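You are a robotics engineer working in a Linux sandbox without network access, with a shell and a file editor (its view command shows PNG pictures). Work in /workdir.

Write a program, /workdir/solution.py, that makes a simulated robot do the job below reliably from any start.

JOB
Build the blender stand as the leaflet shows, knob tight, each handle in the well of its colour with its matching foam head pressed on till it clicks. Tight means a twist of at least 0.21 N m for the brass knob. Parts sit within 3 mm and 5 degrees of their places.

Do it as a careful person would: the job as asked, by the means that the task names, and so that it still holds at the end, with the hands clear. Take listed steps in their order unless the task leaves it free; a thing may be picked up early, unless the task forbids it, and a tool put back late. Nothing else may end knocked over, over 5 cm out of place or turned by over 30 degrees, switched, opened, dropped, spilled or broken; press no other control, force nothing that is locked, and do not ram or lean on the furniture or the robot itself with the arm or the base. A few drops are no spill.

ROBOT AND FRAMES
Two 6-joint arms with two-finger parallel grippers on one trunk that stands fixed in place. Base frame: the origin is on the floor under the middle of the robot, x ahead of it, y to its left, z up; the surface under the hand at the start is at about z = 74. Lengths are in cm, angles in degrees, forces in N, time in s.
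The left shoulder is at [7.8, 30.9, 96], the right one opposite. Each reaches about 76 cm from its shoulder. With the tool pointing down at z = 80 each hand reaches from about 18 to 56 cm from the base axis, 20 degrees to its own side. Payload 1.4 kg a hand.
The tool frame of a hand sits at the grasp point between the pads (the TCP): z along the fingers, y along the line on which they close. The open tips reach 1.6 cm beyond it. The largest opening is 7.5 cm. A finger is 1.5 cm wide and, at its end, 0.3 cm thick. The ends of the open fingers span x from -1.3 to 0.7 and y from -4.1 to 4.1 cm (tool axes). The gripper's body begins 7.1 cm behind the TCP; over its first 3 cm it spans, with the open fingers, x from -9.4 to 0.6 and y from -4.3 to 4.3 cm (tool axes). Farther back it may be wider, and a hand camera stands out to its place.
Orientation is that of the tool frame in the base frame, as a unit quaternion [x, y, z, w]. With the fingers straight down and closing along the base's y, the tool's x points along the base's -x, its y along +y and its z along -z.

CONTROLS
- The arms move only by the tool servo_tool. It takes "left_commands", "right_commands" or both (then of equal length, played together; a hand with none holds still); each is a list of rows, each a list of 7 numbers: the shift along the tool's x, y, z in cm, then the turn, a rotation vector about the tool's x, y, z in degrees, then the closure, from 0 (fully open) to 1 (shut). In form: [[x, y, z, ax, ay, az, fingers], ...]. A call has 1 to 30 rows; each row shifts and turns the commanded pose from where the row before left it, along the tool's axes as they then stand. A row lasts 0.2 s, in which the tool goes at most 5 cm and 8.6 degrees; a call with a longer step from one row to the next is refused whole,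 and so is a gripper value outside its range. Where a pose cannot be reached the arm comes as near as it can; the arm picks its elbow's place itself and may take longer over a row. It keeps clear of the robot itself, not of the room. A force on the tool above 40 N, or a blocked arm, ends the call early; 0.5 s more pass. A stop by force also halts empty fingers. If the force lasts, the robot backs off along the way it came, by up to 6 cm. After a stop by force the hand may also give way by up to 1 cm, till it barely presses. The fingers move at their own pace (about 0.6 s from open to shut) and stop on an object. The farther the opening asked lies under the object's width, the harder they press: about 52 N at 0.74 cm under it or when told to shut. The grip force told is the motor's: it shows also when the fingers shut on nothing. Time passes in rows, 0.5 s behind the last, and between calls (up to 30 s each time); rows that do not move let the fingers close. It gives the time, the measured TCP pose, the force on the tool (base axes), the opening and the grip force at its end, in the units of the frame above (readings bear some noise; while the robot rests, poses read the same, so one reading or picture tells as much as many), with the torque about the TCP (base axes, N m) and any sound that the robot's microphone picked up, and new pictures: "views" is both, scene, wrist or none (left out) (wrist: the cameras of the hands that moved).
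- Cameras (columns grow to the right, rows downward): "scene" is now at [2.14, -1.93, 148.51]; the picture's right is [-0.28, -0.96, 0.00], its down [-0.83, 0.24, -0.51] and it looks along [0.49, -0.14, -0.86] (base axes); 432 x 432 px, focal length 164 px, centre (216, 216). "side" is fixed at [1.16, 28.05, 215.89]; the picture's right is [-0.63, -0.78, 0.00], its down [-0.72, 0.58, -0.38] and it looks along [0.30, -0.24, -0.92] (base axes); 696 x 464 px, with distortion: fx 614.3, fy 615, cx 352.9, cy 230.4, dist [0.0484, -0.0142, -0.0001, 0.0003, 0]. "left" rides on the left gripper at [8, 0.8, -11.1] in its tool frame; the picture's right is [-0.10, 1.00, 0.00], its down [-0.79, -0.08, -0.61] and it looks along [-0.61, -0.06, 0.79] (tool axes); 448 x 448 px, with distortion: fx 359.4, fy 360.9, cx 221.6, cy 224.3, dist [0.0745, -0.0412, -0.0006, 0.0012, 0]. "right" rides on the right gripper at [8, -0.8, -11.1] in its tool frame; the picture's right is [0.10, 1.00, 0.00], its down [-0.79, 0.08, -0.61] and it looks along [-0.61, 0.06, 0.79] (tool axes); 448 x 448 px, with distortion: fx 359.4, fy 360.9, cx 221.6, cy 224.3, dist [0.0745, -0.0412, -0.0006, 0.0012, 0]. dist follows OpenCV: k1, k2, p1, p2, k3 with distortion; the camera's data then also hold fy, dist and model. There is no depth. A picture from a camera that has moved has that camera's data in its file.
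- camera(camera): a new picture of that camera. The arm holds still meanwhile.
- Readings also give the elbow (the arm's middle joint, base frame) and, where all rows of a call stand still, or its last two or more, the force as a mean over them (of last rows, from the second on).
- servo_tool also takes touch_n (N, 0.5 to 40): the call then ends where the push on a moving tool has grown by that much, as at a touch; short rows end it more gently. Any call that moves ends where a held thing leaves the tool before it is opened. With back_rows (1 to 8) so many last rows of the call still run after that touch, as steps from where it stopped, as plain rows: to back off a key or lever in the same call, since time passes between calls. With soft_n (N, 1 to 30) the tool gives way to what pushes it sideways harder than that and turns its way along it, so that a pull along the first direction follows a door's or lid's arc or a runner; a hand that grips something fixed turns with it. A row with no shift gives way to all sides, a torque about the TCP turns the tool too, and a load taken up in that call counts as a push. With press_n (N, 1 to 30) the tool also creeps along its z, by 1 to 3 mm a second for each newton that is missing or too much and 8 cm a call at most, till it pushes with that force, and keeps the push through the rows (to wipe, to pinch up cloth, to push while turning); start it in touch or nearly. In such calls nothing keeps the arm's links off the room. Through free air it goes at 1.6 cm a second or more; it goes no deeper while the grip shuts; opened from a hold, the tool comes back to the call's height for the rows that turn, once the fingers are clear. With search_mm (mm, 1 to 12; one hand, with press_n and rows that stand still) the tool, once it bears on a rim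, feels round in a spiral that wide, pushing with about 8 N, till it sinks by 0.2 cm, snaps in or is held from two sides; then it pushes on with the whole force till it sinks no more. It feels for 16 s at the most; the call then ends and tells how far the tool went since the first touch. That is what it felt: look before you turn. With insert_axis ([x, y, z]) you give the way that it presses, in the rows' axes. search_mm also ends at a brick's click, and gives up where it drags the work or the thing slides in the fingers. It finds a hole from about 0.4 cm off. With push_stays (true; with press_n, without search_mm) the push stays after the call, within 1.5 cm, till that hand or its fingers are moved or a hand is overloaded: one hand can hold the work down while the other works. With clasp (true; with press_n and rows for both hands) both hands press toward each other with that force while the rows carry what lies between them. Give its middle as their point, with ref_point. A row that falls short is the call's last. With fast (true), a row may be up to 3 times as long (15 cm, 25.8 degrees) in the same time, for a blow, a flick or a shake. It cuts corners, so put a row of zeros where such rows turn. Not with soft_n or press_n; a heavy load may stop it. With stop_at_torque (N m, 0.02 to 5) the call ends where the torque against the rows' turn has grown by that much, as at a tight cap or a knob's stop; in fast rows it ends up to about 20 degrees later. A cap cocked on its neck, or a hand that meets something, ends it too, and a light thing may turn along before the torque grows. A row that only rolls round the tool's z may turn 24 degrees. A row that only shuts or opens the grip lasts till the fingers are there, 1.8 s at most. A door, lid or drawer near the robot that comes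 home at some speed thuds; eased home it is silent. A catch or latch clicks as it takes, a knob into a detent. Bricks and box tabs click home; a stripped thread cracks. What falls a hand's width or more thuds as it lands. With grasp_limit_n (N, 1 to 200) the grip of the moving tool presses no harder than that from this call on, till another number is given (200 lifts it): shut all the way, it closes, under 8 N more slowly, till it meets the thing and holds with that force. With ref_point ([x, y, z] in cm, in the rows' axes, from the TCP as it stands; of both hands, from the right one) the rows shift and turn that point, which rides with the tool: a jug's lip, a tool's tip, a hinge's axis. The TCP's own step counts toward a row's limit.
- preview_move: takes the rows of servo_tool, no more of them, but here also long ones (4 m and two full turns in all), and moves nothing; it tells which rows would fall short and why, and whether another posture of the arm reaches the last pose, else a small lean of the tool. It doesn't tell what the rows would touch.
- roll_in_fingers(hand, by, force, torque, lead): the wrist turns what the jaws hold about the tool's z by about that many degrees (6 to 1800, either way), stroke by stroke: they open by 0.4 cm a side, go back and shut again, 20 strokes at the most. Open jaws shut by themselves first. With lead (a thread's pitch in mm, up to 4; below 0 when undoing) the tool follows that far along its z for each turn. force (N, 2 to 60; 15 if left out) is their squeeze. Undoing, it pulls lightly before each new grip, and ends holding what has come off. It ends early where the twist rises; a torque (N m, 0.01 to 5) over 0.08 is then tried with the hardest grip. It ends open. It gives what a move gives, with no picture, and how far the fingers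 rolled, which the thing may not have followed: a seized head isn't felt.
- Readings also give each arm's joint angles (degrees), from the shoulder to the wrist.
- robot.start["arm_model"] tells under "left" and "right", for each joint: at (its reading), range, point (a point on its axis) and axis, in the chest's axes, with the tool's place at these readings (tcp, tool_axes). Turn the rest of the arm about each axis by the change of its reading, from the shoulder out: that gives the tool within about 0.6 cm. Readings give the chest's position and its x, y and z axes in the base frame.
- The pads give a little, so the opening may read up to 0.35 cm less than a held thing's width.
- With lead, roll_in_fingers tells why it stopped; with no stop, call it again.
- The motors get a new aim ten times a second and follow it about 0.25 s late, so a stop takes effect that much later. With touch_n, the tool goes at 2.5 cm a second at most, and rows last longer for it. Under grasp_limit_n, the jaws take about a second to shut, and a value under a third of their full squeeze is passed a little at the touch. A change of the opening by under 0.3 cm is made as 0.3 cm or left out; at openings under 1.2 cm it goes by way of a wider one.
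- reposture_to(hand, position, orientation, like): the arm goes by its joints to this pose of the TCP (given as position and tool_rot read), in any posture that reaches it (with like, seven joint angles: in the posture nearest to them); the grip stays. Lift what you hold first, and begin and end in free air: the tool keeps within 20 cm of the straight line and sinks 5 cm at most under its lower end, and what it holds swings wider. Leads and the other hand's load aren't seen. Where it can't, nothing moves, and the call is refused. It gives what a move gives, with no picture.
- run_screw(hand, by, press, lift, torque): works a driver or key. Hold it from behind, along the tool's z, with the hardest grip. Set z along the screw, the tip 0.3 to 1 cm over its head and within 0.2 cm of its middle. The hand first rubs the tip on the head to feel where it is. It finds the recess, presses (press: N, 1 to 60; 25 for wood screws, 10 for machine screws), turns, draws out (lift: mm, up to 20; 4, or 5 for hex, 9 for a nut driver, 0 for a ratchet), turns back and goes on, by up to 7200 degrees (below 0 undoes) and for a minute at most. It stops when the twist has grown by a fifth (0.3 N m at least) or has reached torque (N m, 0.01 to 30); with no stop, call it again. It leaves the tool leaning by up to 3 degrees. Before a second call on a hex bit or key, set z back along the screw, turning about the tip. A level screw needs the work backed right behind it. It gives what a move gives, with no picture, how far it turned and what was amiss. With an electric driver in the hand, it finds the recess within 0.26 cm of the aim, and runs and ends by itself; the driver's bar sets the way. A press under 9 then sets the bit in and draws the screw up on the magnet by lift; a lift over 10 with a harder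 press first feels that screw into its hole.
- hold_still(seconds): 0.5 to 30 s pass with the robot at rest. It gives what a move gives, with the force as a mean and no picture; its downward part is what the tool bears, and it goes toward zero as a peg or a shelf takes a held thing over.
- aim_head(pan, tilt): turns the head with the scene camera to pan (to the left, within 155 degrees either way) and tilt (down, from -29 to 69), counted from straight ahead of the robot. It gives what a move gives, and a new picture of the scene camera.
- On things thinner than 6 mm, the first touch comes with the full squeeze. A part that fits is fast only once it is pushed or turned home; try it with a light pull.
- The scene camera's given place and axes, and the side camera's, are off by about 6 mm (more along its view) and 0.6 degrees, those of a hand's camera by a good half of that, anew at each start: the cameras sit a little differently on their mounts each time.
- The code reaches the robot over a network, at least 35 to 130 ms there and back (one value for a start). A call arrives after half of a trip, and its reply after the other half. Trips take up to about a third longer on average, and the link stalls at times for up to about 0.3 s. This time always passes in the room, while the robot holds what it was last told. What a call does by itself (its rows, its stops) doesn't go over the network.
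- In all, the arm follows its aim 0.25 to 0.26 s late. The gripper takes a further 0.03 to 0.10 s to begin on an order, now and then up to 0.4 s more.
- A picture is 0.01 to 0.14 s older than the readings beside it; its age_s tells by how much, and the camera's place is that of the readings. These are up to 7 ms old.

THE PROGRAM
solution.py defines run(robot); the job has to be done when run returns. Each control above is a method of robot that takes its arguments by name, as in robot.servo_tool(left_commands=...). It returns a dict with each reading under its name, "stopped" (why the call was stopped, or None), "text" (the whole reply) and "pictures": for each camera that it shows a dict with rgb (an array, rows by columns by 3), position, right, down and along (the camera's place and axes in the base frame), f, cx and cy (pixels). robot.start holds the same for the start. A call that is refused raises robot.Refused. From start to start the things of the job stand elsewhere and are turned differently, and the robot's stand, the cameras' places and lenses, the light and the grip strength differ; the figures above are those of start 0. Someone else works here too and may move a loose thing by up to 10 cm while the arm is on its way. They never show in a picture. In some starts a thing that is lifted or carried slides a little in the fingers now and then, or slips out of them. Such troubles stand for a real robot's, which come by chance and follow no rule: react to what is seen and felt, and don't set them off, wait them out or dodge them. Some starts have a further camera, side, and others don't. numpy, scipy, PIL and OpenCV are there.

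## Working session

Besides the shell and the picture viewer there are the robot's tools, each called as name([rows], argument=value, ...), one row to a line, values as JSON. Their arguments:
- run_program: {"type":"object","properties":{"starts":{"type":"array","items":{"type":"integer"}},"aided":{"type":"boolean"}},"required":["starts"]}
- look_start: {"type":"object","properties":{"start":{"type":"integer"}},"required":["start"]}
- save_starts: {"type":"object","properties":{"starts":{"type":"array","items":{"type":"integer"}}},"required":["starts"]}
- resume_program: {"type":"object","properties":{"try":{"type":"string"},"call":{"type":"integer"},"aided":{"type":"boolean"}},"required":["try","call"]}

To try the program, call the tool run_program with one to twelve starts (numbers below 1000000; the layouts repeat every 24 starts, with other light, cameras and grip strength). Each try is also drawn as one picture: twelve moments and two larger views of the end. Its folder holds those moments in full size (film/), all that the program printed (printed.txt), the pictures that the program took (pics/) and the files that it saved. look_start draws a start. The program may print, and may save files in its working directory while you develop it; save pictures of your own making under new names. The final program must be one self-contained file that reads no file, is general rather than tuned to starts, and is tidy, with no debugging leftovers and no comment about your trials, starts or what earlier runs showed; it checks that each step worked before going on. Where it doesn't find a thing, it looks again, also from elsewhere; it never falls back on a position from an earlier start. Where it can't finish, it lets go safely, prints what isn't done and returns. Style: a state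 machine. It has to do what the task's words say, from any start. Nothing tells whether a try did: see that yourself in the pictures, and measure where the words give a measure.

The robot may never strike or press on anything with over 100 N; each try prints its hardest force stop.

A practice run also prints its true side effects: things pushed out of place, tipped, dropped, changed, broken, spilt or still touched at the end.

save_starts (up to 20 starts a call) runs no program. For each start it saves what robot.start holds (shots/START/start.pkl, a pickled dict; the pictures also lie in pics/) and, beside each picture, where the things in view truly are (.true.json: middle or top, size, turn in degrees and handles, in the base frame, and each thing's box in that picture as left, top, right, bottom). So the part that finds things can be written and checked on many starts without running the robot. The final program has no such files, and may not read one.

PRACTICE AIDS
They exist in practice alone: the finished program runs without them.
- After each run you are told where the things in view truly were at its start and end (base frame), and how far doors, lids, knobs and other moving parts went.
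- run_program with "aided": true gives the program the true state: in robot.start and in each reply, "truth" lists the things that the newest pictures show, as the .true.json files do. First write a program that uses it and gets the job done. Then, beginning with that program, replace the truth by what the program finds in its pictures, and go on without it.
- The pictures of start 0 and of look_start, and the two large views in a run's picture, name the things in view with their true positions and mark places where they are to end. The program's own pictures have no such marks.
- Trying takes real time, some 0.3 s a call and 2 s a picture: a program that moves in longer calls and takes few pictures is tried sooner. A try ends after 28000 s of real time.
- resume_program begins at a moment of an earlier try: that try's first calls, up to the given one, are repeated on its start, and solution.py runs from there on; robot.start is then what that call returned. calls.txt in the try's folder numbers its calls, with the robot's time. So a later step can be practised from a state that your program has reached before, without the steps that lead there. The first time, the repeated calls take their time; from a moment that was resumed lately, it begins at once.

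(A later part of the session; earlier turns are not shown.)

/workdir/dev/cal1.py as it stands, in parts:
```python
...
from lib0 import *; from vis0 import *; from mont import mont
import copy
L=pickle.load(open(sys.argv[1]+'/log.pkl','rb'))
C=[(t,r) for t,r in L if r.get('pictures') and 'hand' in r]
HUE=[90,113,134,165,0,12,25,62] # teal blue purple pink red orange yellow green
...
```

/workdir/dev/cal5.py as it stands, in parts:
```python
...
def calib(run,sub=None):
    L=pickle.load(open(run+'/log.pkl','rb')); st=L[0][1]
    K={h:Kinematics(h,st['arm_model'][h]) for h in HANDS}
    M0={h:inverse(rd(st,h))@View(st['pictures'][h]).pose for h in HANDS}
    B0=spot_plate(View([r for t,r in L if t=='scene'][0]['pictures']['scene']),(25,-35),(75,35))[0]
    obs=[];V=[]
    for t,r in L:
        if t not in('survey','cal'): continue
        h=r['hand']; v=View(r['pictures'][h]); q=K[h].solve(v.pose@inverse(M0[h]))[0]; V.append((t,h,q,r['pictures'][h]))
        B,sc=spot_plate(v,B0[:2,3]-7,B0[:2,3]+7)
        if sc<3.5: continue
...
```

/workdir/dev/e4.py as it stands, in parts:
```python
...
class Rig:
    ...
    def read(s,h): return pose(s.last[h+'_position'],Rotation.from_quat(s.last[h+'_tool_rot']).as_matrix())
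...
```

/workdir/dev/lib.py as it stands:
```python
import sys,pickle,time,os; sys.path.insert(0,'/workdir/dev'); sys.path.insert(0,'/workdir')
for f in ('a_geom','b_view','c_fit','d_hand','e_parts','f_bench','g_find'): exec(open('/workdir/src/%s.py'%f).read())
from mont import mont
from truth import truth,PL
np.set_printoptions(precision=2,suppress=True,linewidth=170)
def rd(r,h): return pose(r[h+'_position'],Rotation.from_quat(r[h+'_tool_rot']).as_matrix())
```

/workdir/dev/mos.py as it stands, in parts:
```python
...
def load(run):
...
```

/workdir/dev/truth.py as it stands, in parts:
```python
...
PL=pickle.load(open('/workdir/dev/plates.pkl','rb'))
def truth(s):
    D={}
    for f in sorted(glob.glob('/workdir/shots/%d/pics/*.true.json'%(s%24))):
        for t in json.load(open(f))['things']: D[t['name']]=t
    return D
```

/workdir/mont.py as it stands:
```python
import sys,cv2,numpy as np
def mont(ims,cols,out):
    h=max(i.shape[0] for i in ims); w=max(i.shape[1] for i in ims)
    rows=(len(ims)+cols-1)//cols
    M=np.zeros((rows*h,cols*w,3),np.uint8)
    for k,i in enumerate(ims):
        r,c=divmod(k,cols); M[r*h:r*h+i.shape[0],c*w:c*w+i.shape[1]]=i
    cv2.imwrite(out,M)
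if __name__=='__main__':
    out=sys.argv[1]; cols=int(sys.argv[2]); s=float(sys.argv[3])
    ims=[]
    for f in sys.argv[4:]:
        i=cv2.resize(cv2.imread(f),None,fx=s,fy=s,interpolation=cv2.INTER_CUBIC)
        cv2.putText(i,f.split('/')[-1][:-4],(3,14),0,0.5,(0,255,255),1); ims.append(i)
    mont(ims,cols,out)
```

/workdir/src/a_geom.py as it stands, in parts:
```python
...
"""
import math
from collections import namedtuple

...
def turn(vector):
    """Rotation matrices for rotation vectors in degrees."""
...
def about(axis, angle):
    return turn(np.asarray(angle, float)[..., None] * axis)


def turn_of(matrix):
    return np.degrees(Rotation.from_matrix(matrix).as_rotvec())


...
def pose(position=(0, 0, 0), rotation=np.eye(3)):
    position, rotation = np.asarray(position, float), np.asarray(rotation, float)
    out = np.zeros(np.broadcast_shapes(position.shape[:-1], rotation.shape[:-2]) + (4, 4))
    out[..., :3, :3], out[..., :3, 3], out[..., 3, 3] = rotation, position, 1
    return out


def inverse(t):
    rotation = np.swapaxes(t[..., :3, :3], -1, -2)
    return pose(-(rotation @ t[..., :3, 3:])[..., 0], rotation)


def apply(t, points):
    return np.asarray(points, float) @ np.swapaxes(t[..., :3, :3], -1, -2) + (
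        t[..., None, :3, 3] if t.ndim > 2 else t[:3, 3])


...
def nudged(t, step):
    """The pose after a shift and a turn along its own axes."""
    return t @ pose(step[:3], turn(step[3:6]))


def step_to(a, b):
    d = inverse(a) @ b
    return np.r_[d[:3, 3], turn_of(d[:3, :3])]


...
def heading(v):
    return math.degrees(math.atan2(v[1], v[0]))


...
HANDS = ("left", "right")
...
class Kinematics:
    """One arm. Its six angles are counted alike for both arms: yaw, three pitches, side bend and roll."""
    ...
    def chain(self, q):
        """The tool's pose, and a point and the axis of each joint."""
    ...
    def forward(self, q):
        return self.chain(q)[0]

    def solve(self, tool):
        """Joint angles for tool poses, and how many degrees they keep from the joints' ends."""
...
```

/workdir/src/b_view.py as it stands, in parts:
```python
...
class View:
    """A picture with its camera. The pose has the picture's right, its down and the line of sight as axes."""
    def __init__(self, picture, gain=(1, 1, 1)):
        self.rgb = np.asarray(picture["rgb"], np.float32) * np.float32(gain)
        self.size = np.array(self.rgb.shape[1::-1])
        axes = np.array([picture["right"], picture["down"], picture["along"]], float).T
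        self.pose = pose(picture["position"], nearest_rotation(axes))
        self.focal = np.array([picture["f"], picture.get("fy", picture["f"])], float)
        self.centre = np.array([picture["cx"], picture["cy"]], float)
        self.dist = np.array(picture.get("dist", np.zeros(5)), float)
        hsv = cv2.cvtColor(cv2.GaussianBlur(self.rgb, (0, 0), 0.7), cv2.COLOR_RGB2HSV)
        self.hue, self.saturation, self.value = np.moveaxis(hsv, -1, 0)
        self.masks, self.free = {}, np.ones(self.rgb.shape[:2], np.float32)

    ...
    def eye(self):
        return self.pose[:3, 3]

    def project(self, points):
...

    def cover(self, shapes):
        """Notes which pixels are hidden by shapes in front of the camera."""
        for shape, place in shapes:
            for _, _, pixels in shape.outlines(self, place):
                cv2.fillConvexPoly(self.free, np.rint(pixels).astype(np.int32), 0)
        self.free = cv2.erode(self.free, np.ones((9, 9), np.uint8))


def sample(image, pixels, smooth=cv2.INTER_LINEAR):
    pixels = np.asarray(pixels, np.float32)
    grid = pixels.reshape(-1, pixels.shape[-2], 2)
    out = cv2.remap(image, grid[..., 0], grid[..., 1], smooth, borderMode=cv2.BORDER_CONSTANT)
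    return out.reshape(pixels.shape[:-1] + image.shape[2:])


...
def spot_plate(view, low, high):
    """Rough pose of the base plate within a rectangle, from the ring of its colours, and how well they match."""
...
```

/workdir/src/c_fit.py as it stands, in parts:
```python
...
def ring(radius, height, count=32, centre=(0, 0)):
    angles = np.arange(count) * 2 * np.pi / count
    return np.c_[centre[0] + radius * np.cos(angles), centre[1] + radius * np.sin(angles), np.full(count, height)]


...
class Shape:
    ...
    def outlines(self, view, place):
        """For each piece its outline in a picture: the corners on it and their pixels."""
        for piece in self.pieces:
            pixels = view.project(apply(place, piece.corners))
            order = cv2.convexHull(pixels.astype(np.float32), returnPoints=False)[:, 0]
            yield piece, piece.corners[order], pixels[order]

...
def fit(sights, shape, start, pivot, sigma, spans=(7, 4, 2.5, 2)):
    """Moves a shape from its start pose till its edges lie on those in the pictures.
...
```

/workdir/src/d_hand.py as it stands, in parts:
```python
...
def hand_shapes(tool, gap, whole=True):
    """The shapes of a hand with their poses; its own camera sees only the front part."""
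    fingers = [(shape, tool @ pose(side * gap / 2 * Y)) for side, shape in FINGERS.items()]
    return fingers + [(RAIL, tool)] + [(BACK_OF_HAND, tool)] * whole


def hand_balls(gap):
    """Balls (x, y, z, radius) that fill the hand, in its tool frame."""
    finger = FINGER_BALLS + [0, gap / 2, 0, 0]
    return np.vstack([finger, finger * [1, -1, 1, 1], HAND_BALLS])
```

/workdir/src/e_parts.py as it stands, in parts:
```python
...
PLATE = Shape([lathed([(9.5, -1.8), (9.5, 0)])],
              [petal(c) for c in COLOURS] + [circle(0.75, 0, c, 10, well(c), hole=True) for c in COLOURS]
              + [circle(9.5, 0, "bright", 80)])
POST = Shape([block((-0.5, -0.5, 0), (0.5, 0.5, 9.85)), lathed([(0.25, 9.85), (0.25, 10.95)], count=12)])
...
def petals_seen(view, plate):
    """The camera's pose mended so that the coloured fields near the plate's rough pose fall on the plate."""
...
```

View /workdir/start0/pics/000_scene.png

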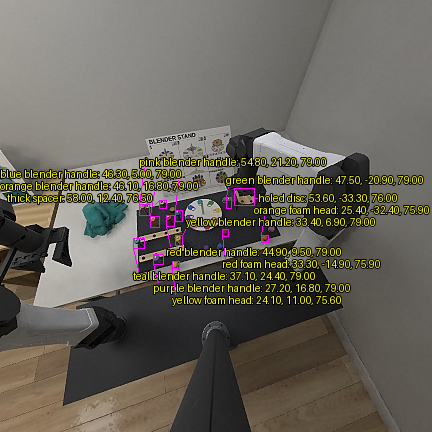

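View /workdir/start0/pics/000_side.png

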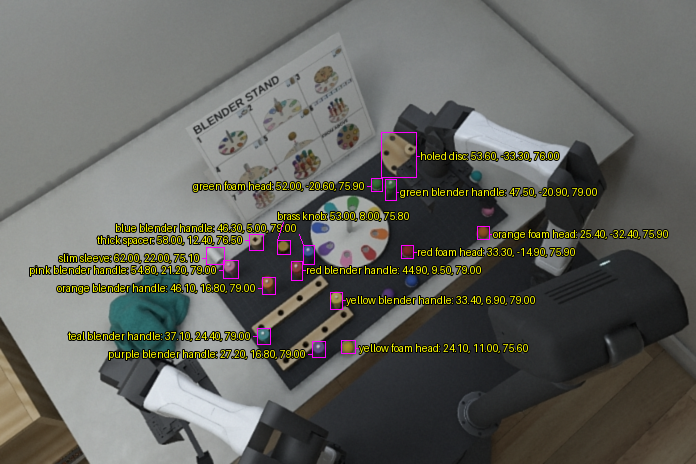

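```bash
cd /workdir && ls runs/008_start0/pics | head -50 | tr '\n' ' ' && python mont.py v/m.png 5 0.7 $(ls runs/008_start0/pics/*left.png runs/008_start0/pics/*right.png | head -20) && cat dev/truth.py && sed -n 1,12p runs/008_start0/calls.txt | cut -c1-200
```

```text
000_left.json 000_left.png 000_right.json 000_right.png 000_scene.json 000_scene.png 000_side.json 000_side.png 003_scene.json 003_scene.png 004_left.json 004_left.png 005_left.json 005_left.png 007_left.json 007_left.png 008_left.json 008_left.png 009_left.json 009_left.png 011_left.json 011_left.png 012_left.json 012_left.png 013_left.json 013_left.png 015_left.json 015_left.png 016_left.json 016_left.png 019_right.json 019_right.png 020_right.json 020_right.png 021_right.json 021_right.png 023_right.json 023_right.png 024_right.json 024_right.png 026_right.json 026_right.png 027_right.json 027_right.png 028_right.json 028_right.png 030_right.json 030_right.png 031_right.json 031_right.png import json,glob,pickle,numpy as np
PL=pickle.load(open('/workdir/dev/plates.pkl','rb'))
def truth(s):
    D={}
    for f in sorted(glob.glob('/workdir/shots/%d/pics/*.true.json'%(s%24))):
        for t in json.load(open(f))['things']: D[t['name']]=t
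    return D
1 1.6 s servo_tool
2 4.3 s servo_tool
3 5.6 s aim_head
4 8.4 s servo_tool
5 10.6 s servo_tool
6 12.7 s servo_tool
7 15.2 s servo_tool
8 17.9 s servo_tool
9 20.3 s servo_tool
10 22.0 s servo_tool
11 24.2 s servo_tool
12 26.5 s servo_tool
```

View /workdir/v/m.png

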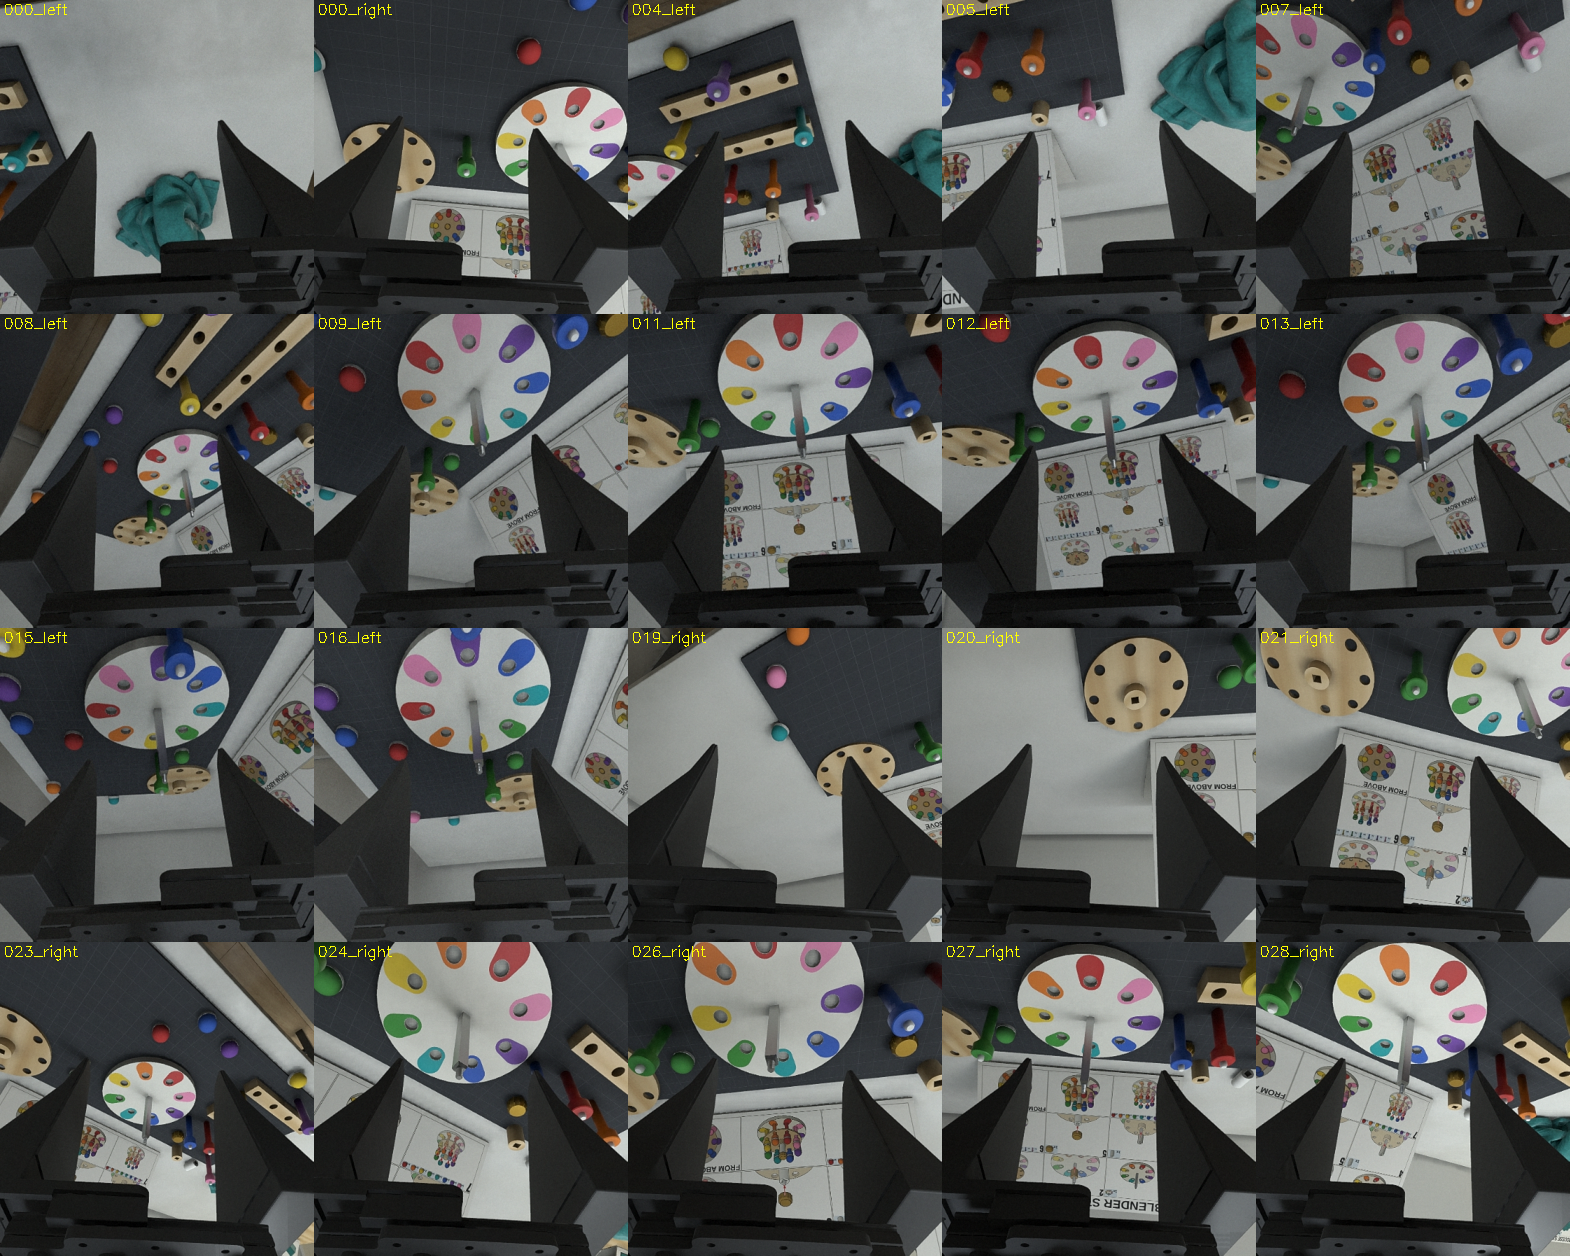

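```bash
cd /workdir/dev && python - <<'E'
from lib import *
L=pickle.load(open('../runs/008_start0/log.pkl','rb'))
r=L[5][1]
for k,v in r.items():
    if k not in('pictures','cmd'): print(k,repr(v)[:300])
p=[r for t,r in L if t=='survey'][0]['pictures']['left']
print({k:v for k,v in p.items() if k!='rgb'})
im=cv2.imread('../runs/008_start0/pics/004_left.png')[...,::-1]; print((im==p['rgb']).all())
print(PL[:,:2,3].round(0).tolist() if hasattr(PL,'shape') else [PL[s][:2,3].round(0).tolist() for s in range(24)])
print(list(truth(0).items())[:2])
E
df -h /workdir | tail -1; du -sh /workdir/runs
```

```text
stopped None
text "t: 10.6\nleft_position: [41.83, 24.61, 100.44]\nleft_tool_rot: [0.04, 0.991, -0.009, 0.127]\nleft_wrist_force: [-6.7, 0.9, -3.9]\nleft_mean force: [-4.37, 0.59, -2.26]\nleft_ft_torque: [-0.03, 0.02, 0.03]\nleft_finger_gap: 7.51\nleft_gripper_force: 0.0\nleft_joint angles: [8.4, 16.5, 0.0, 79.4, 69.
t 10.6
left_position [41.83, 24.61, 100.44]
left_tool_rot [0.04, 0.991, -0.009, 0.127]
left_wrist_force [-6.7, 0.9, -3.9]
left_mean force [-4.37, 0.59, -2.26]
left_ft_torque [-0.03, 0.02, 0.03]
left_finger_gap 7.51
left_gripper_force 0.0
left_joint angles [8.4, 16.5, 0.0, 79.4, 69.6, 90.6, 3.7]
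left_elbow [15.43, 28.61, 121.29]
right_position [24.05, -45.13, 103.06]
right_tool_rot [0.263, 0.961, -0.027, 0.086]
right_wrist_force [1.7, -1.3, 1.0]
right_mean force [1.83, -0.74, 1.0]
right_ft_torque [-0.07, -0.01, -0.04]
right_finger_gap 7.51
right_gripper_force 0.0
right_joint angles [-39.2, -6.7, 0.0, 98.4, 78.1, 88.9, -8.5]
right_elbow [5.21, -29.29, 122.19]
left joints allow a turn about the tool's z of [120.0, -120.0]
chest position [-0.01, 0.0, 95.99]
chest axes [[1.0, 0.0, 0.0], [0.0, 1.0, 0.0], [0.0, 0.0, 1.0]]
head pan, tilt [0.0, 54.9]
hand 'left'
{'position': array([ 16.3 ,  27.35, 109.14]), 'right': array([0.28, 0.96, 0.  ]), 'down': array([ 0.71, -0.21,  0.67]), 'along': array([ 0.65, -0.19, -0.74]), 'f': 359.4, 'cx': 221.6, 'cy': 224.3, 'fy': 360.9, 'dist': array([ 0.07, -0.04, -0.  ,  0.  ,  0.  ]), 'model': 'radial', 'age_s': 0.091}
True
[[47.0, -7.0], [56.0, -7.0], [51.0, -2.0], [51.0, -7.0], [46.0, -7.0], [47.0, -7.0], [57.0, -2.0], [45.0, 2.0], [61.0, -2.0], [51.0, 4.0], [51.0, 9.0], [51.0, -3.0], [47.0, 3.0], [46.0, -12.0], [52.0, -1.0], [56.0, -3.0], [61.0, 8.0], [47.0, -12.0], [47.0, -1.0], [51.0, -7.0], [51.0, 3.0], [48.0, -7.0], [56.0, -12.0], [47.0, -7.0]]
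[('thick spacer', {'name': 'thick spacer', 'centre': [58.0, 12.4, 76.5], 'size': [2.8, 2.8, 3.4], 'yaw': -167.0, 'tilt': 0, 'foot_top_z': [74.8, 78.2], 'box': [249, 234, 263, 250]}), ('holed disc', {'name': 'holed disc', 'centre': [53.6, -33.3, 76.0], 'size': [15.0, 15.0, 2.4], 'yaw': -173.0, 'tilt': 0, 'foot_top_z': [74.8, 77.2], 'box': [381, 132, 416, 177]})]
/dev/vda        252G  2.2G   79G   3% /
723M	/workdir/runs
```

```bash
cd /workdir && cat > src/h_arm.py <<'E'


# ---------------------------------------------------------------------------------------------- the arms

PLAY = np.array([0.08, 0.35, 0.0, 0.7, 0.55, 0.55])  # how far friction keeps each joint behind its aim
PAD = 1.1 * Z  # the point between the pads by which parts are held
Load = namedtuple("Load", "part pose")  # a part in a hand, with its pose in the tool's frame


class Trouble(Exception):
    """A step did not work."""


class Arm:
    """One arm: what it is told, what it reads, and what the calibration adds to its readings."""

    def __init__(self, hand, start):
        self.hand, self.kinematics = hand, Kinematics(hand, start["arm_model"][hand])
        self.offsets, self.sag, self.gain = np.zeros(6), np.zeros(6), np.ones(3)
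        self.closure, self.load = 0.0, None
        self.note(start)
        self.aim = self.read
        self.told_mount = inverse(self.kinematics.forward(self.read)) @ View(start["pictures"][hand]).pose
        self.mount = self.told_mount

    def note(self, reply):
        def reading(name):
            return np.array(reply[f"{self.hand}_{name}"], float)

        told = pose(reading("position"), Rotation.from_quat(reading("tool_rot")).as_matrix())
        self.read, self.gap = self.kinematics.solve(told)[0], float(reading("finger_gap"))
        self.force = reading("mean force" if f"{self.hand}_mean force" in reply else "wrist_force")
        self.torque = reading("ft_torque")

    @property
    def angles(self):
        return self.read + self.offsets

    @property
    def tool(self):
        return self.kinematics.forward(self.angles)

    def read_at(self, picture):
        return self.kinematics.solve(View(picture).pose @ inverse(self.told_mount))[0]

    def shapes(self, whole=True):
        return hand_shapes(self.tool, self.gap, whole)

    def links(self, angles):
        """The middles of balls, 5 cm in radius, that cover the arm from its elbow to its wrist."""
        elbow, bend, wrist = np.moveaxis(self.kinematics.chain(angles)[1][..., 2:5, :], -2, 0)
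        return np.stack([elbow + (bend - elbow) * share for share in np.linspace(0, 1, 6)] + [wrist], -2)

    def balls(self):
        """Balls that cover the hand and its load, in the tool's frame."""
        balls = hand_balls(self.gap)
        return balls if self.load is None else np.vstack([balls, self.load.part.balls(self.load.pose)])

    def line(self, start, goal):
        """Joint angles along a straight line of the tool, and their least margin."""
        step = step_to(start, goal)
        count = math.ceil(max(np.linalg.norm(step[:3]) / 1.5, np.linalg.norm(step[3:]) / 4, 1))
        shares = np.arange(count + 1)[:, None] / count
        angles, margins = self.kinematics.solve(start @ pose(shares * step[:3], turn(shares * step[3:])))
        return angles, margins.min()

    def spread(self, knots, shift, angle):
        """Joint angles along a way through knots, so that the tool goes in even steps of at most that size."""
        shares = np.linspace(0, len(knots) - 1, 8 * len(knots) + 24)
        dense = np.transpose([np.interp(shares, np.arange(len(knots)), joint) for joint in np.transpose(knots)])
        tools = self.kinematics.forward(dense)
        steps = inverse(tools[:-1]) @ tools[1:]
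        way = np.cumsum(np.r_[0, np.maximum(np.linalg.norm(steps[:, :3, 3], axis=1) / shift,
                                            np.linalg.norm(turn_of(steps[:, :3, :3]), axis=1) / angle) + 1e-9])
        stops = np.linspace(0, way[-1], math.ceil(way[-1]) + 1)
        return np.transpose([np.interp(stops, way, joint) for joint in dense.T])

    def change_for(self, goal, tip):
        """How the joints have to turn for a near pose. The big ones make up for what the wrist's wouldn't follow."""
        change = self.kinematics.solve(goal)[0] - self.angles
        change[3:] *= abs(change[3:]) > 0.2
        tool, points, axes = self.kinematics.chain(self.angles + change)
        slopes = np.radians(np.cross(axes[:3], apply(tool, tip) - points[:3]))
        change[:3] += np.linalg.solve(slopes.T, apply(goal, tip) - apply(tool, tip))
        return change


class Rig:
    """The robot's two arms and their cameras."""

    def __init__(self, robot):
        self.robot, self.arms = robot, [Arm(hand, robot.start) for hand in HANDS]
        self.said = ""

    def other(self, arm):
        return self.arms[1 - self.arms.index(arm)]

    def call(self, **arguments):
        try:
            reply = self.robot.servo_tool(**arguments)
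        except self.robot.Refused as refusal:
            raise Trouble(f"a move was refused ({refusal})") from refusal
        for arm in self.arms:
            arm.note(reply)
        self.said += reply["text"]
        return reply

    def play(self, arm, aims, rest=2, **options):
        """Takes an arm's aim through some joint angles, a row for each."""
        poses = arm.kinematics.forward([arm.aim, *aims] + [aims[-1]] * rest)
        rows = [[*map(float, step_to(a, b)), arm.closure] for a, b in zip(poses, poses[1:])]
        for first in range(0, len(rows), 30):
            stopped = self.call(**{f"{arm.hand}_commands": rows[first:first + 30]}, **options)["stopped"]
            if stopped:
                arm.aim, arm.sag = arm.read, np.zeros(6)
                raise Trouble(f"the {arm.hand} arm was stopped ({stopped})")
        arm.aim = aims[-1]

    def follow(self, arm, knots, pace=3.0, rest=2):
        """Moves through free air along knots of joint angles, at so many cm a row."""
        angles = arm.spread([arm.angles, *knots], pace, min(2.3 * pace, 6.5))
        steps = np.diff(angles, axis=0)
        lead, aims = np.clip(arm.aim - arm.read - arm.sag, -PLAY, PLAY), []
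        for angle, step in zip(angles[1:], steps):
            lead = np.clip(lead + 3 * step, -PLAY, PLAY)
            aims.append(angle - arm.offsets + arm.sag + lead)
        self.play(arm, aims, rest)
        if abs(arm.aim - arm.read).max() > 5:
            arm.aim, arm.sag = arm.read, np.zeros(6)
            raise Trouble(f"the {arm.hand} arm fell short")

    def straight(self, arm, goal, pace=1.5, rest=2):
        angles, margin = arm.line(arm.tool, goal)
        if margin < -1:
            raise Trouble(f"the {arm.hand} arm can't follow a straight line")
        self.follow(arm, angles[1:], pace, rest)

    def steer(self, arm, goal, tip=PAD, learn=0.6):
        """One short step to a pose. What the joints miss of it is allowed for in the next, unless learn is 0."""
        change, before = arm.change_for(goal, tip), arm.read
        moving = abs(change) > 0.02
        aim = np.where(moving, arm.read + change + arm.sag + PLAY * np.sign(change), arm.aim)
        self.play(arm, arm.spread([arm.aim, aim], 0.5, 2)[1:])
        lag = arm.aim - arm.read - arm.sag
        direction = np.where(abs(arm.read - before) > 0.15, np.sign(arm.read - before), np.sign(change) * moving)
        arm.sag = arm.sag + learn * (lag - np.where(direction, PLAY * direction, np.clip(lag, -PLAY, PLAY)))

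    def settle(self, arm, goal, tip=PAD, shift=0.08, angle=0.6):
        for _ in range(4):
            if (np.linalg.norm(apply(goal, tip) - apply(arm.tool, tip)) < shift
                    and np.linalg.norm(step_to(arm.tool, goal)[3:]) < angle):
                break
            self.steer(arm, goal, tip)

    def grip(self, arm, opening, force=200, rows=3):
        arm.closure = float(np.clip(1 - opening / OPEN, 0, 1))
        self.play(arm, [arm.aim], rows, grasp_limit_n=force)

    def pictures(self, *arms):
        rows = {f"{arm.hand}_commands": [[0, 0, 0, 0, 0, 0, arm.closure]] for arm in arms}
        pictures = self.call(views="wrist", **rows)["pictures"]
        return [pictures[arm.hand] for arm in arms]

    def look(self, *arms):
        """What some hands' cameras see now, with what the hands themselves hide."""
        views = []
        for arm, picture in zip(arms, self.pictures(*arms)):
            arm.read = arm.read_at(picture)
            views.append(View(picture, arm.gain))
            views[-1].pose = arm.tool @ arm.mount
        for arm, view in zip(arms, views):
            view.hands = arm.shapes(False) + self.other(arm).shapes()
            view.cover(view.hands)
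        return views


# ---------------------------------------------------------------------------------------------- calibration

Shot = namedtuple("Shot", "arm read gap picture")


def sight_plate(shot, rough):
    """The camera's pose as seen from the plate in one picture and the weights of its six errors, or None."""
    view = View(shot.picture)
    plate, score = spot_plate(view, rough[:2, 3] - 7, rough[:2, 3] + 7)
    if score < 3.5:
        return None
    plate = petals_seen(view, plate)
    hand = hand_shapes(shot.arm.kinematics.forward(shot.read), shot.gap, False)
    found = fit([(view, [(POST, plate)] + hand)], PLATE, plate, plate, [2, 2, 2, 5, 5, 5])
    if found.share < 0.6 or found.count < 120:
        return None
    seen, lever = inverse(found.pose) @ view.pose, np.eye(6)
    lever[:3, 3:] = np.radians(np.cross(np.eye(3), seen[:3, 3]))
    spread = found.spread + lever @ np.diag(np.repeat([0.05, 0.12], 3) ** 2) @ lever.T
    return seen, np.linalg.inv(np.linalg.cholesky(spread))


def calibrate(arms, sightings, rough):
    """Sets the joints' offsets and the cameras' mounts so that all sightings agree on the plate's pose; gives that."""
    start = np.r_[rough[:3, 3], heading(rough[:3, 0]), np.zeros(24)]
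    sigma = np.r_[5, 5, 0.05, 10, np.tile([2] * 6 + [0.25] * 3 + [0.3] * 3, 2)]

    def misses(x):
        back, errors, out = inverse(pose(x[:3], about(Z, x[3]))), x[4:].reshape(2, 2, 6), [(x - start) / sigma]
        for shot, seen, weights in sightings:
            offsets, slip = errors[arms.index(shot.arm)]
            camera = shot.arm.kinematics.forward(shot.read + offsets) @ nudged(shot.arm.told_mount, slip)
            out.append(weights @ step_to(pose(), back @ camera @ inverse(seen)))
        return np.concatenate(out)

    x = least_squares(misses, least_squares(misses, start).x, loss="soft_l1", f_scale=2.5).x
    plate = pose(x[:3], about(Z, x[3]))
    for arm, (offsets, slip) in zip(arms, x[4:].reshape(2, 2, 6)):
        arm.offsets, arm.mount = offsets, nudged(arm.told_mount, slip)
        views = [view_of(shot) for shot, _, _ in sightings if shot.arm is arm]
        whites = [sample(view.rgb, pixels)[sample(view.free, pixels) > 0.99]
                  for view in views for pixels in [view.project(apply(plate, ring(3.5, 0, 24)))]]
        arm.gain = arm.gain * 200 / np.median(np.vstack(whites), 0)
    return plate


def view_of(shot):
    view, tool = View(shot.picture, shot.arm.gain), shot.arm.kinematics.forward(shot.read + shot.arm.offsets)
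    view.pose, view.hands = tool @ shot.arm.mount, hand_shapes(tool, shot.gap, False)
    view.cover(view.hands)
    return view
E
python - <<'E'
import re
p='/workdir/src/b_view.py'; s=open(p).read()
s=s.replace('''        self.rgb = np.asarray(picture["rgb"], np.float32) * np.float32(gain)
''','''        self.rgb = np.asarray(picture["rgb"], np.float32) * np.asarray(gain, np.float32)
''')
s=s.replace('''self.masks, self.free = {}, np.ones(self.rgb.shape[:2], np.float32)''','''self.masks, self.hands, self.free = {}, [], np.ones(self.rgb.shape[:2], np.float32)''')
s=s.replace('''        for shape, place in shapes:
            for _, _, pixels in shape.outlines(self, place):
                cv2.fillConvexPoly(self.free, np.rint(pixels).astype(np.int32), 0)
        self.free = cv2.erode(self.free, np.ones((9, 9), np.uint8))
''','''        free = np.ones_like(self.free)
        for shape, place in shapes:
            for piece, _, pixels in shape.outlines(self, place):
                if (apply(place, piece.middle) - self.eye) @ self.pose[:3, 2] > 2:
                    cv2.fillConvexPoly(free, np.rint(pixels).astype(np.int32), 0)
        self.free = self.free * cv2.erode(free, np.ones((2 * border + 1,) * 2, np.uint8))

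    def without(self, shapes):
        """The same picture with some more shapes left out."""
        view = copy.copy(self)
        view.cover(shapes, 2)
        return view
''').replace('def cover(self, shapes):','def cover(self, shapes, border=4):')
open(p,'w').write(s)
p='/workdir/src/a_geom.py'; s=open(p).read()
s=s.replace('import math\n','import copy\nimport math\n')
open(p,'w').write(s)
E
```

```text
(no output)
```

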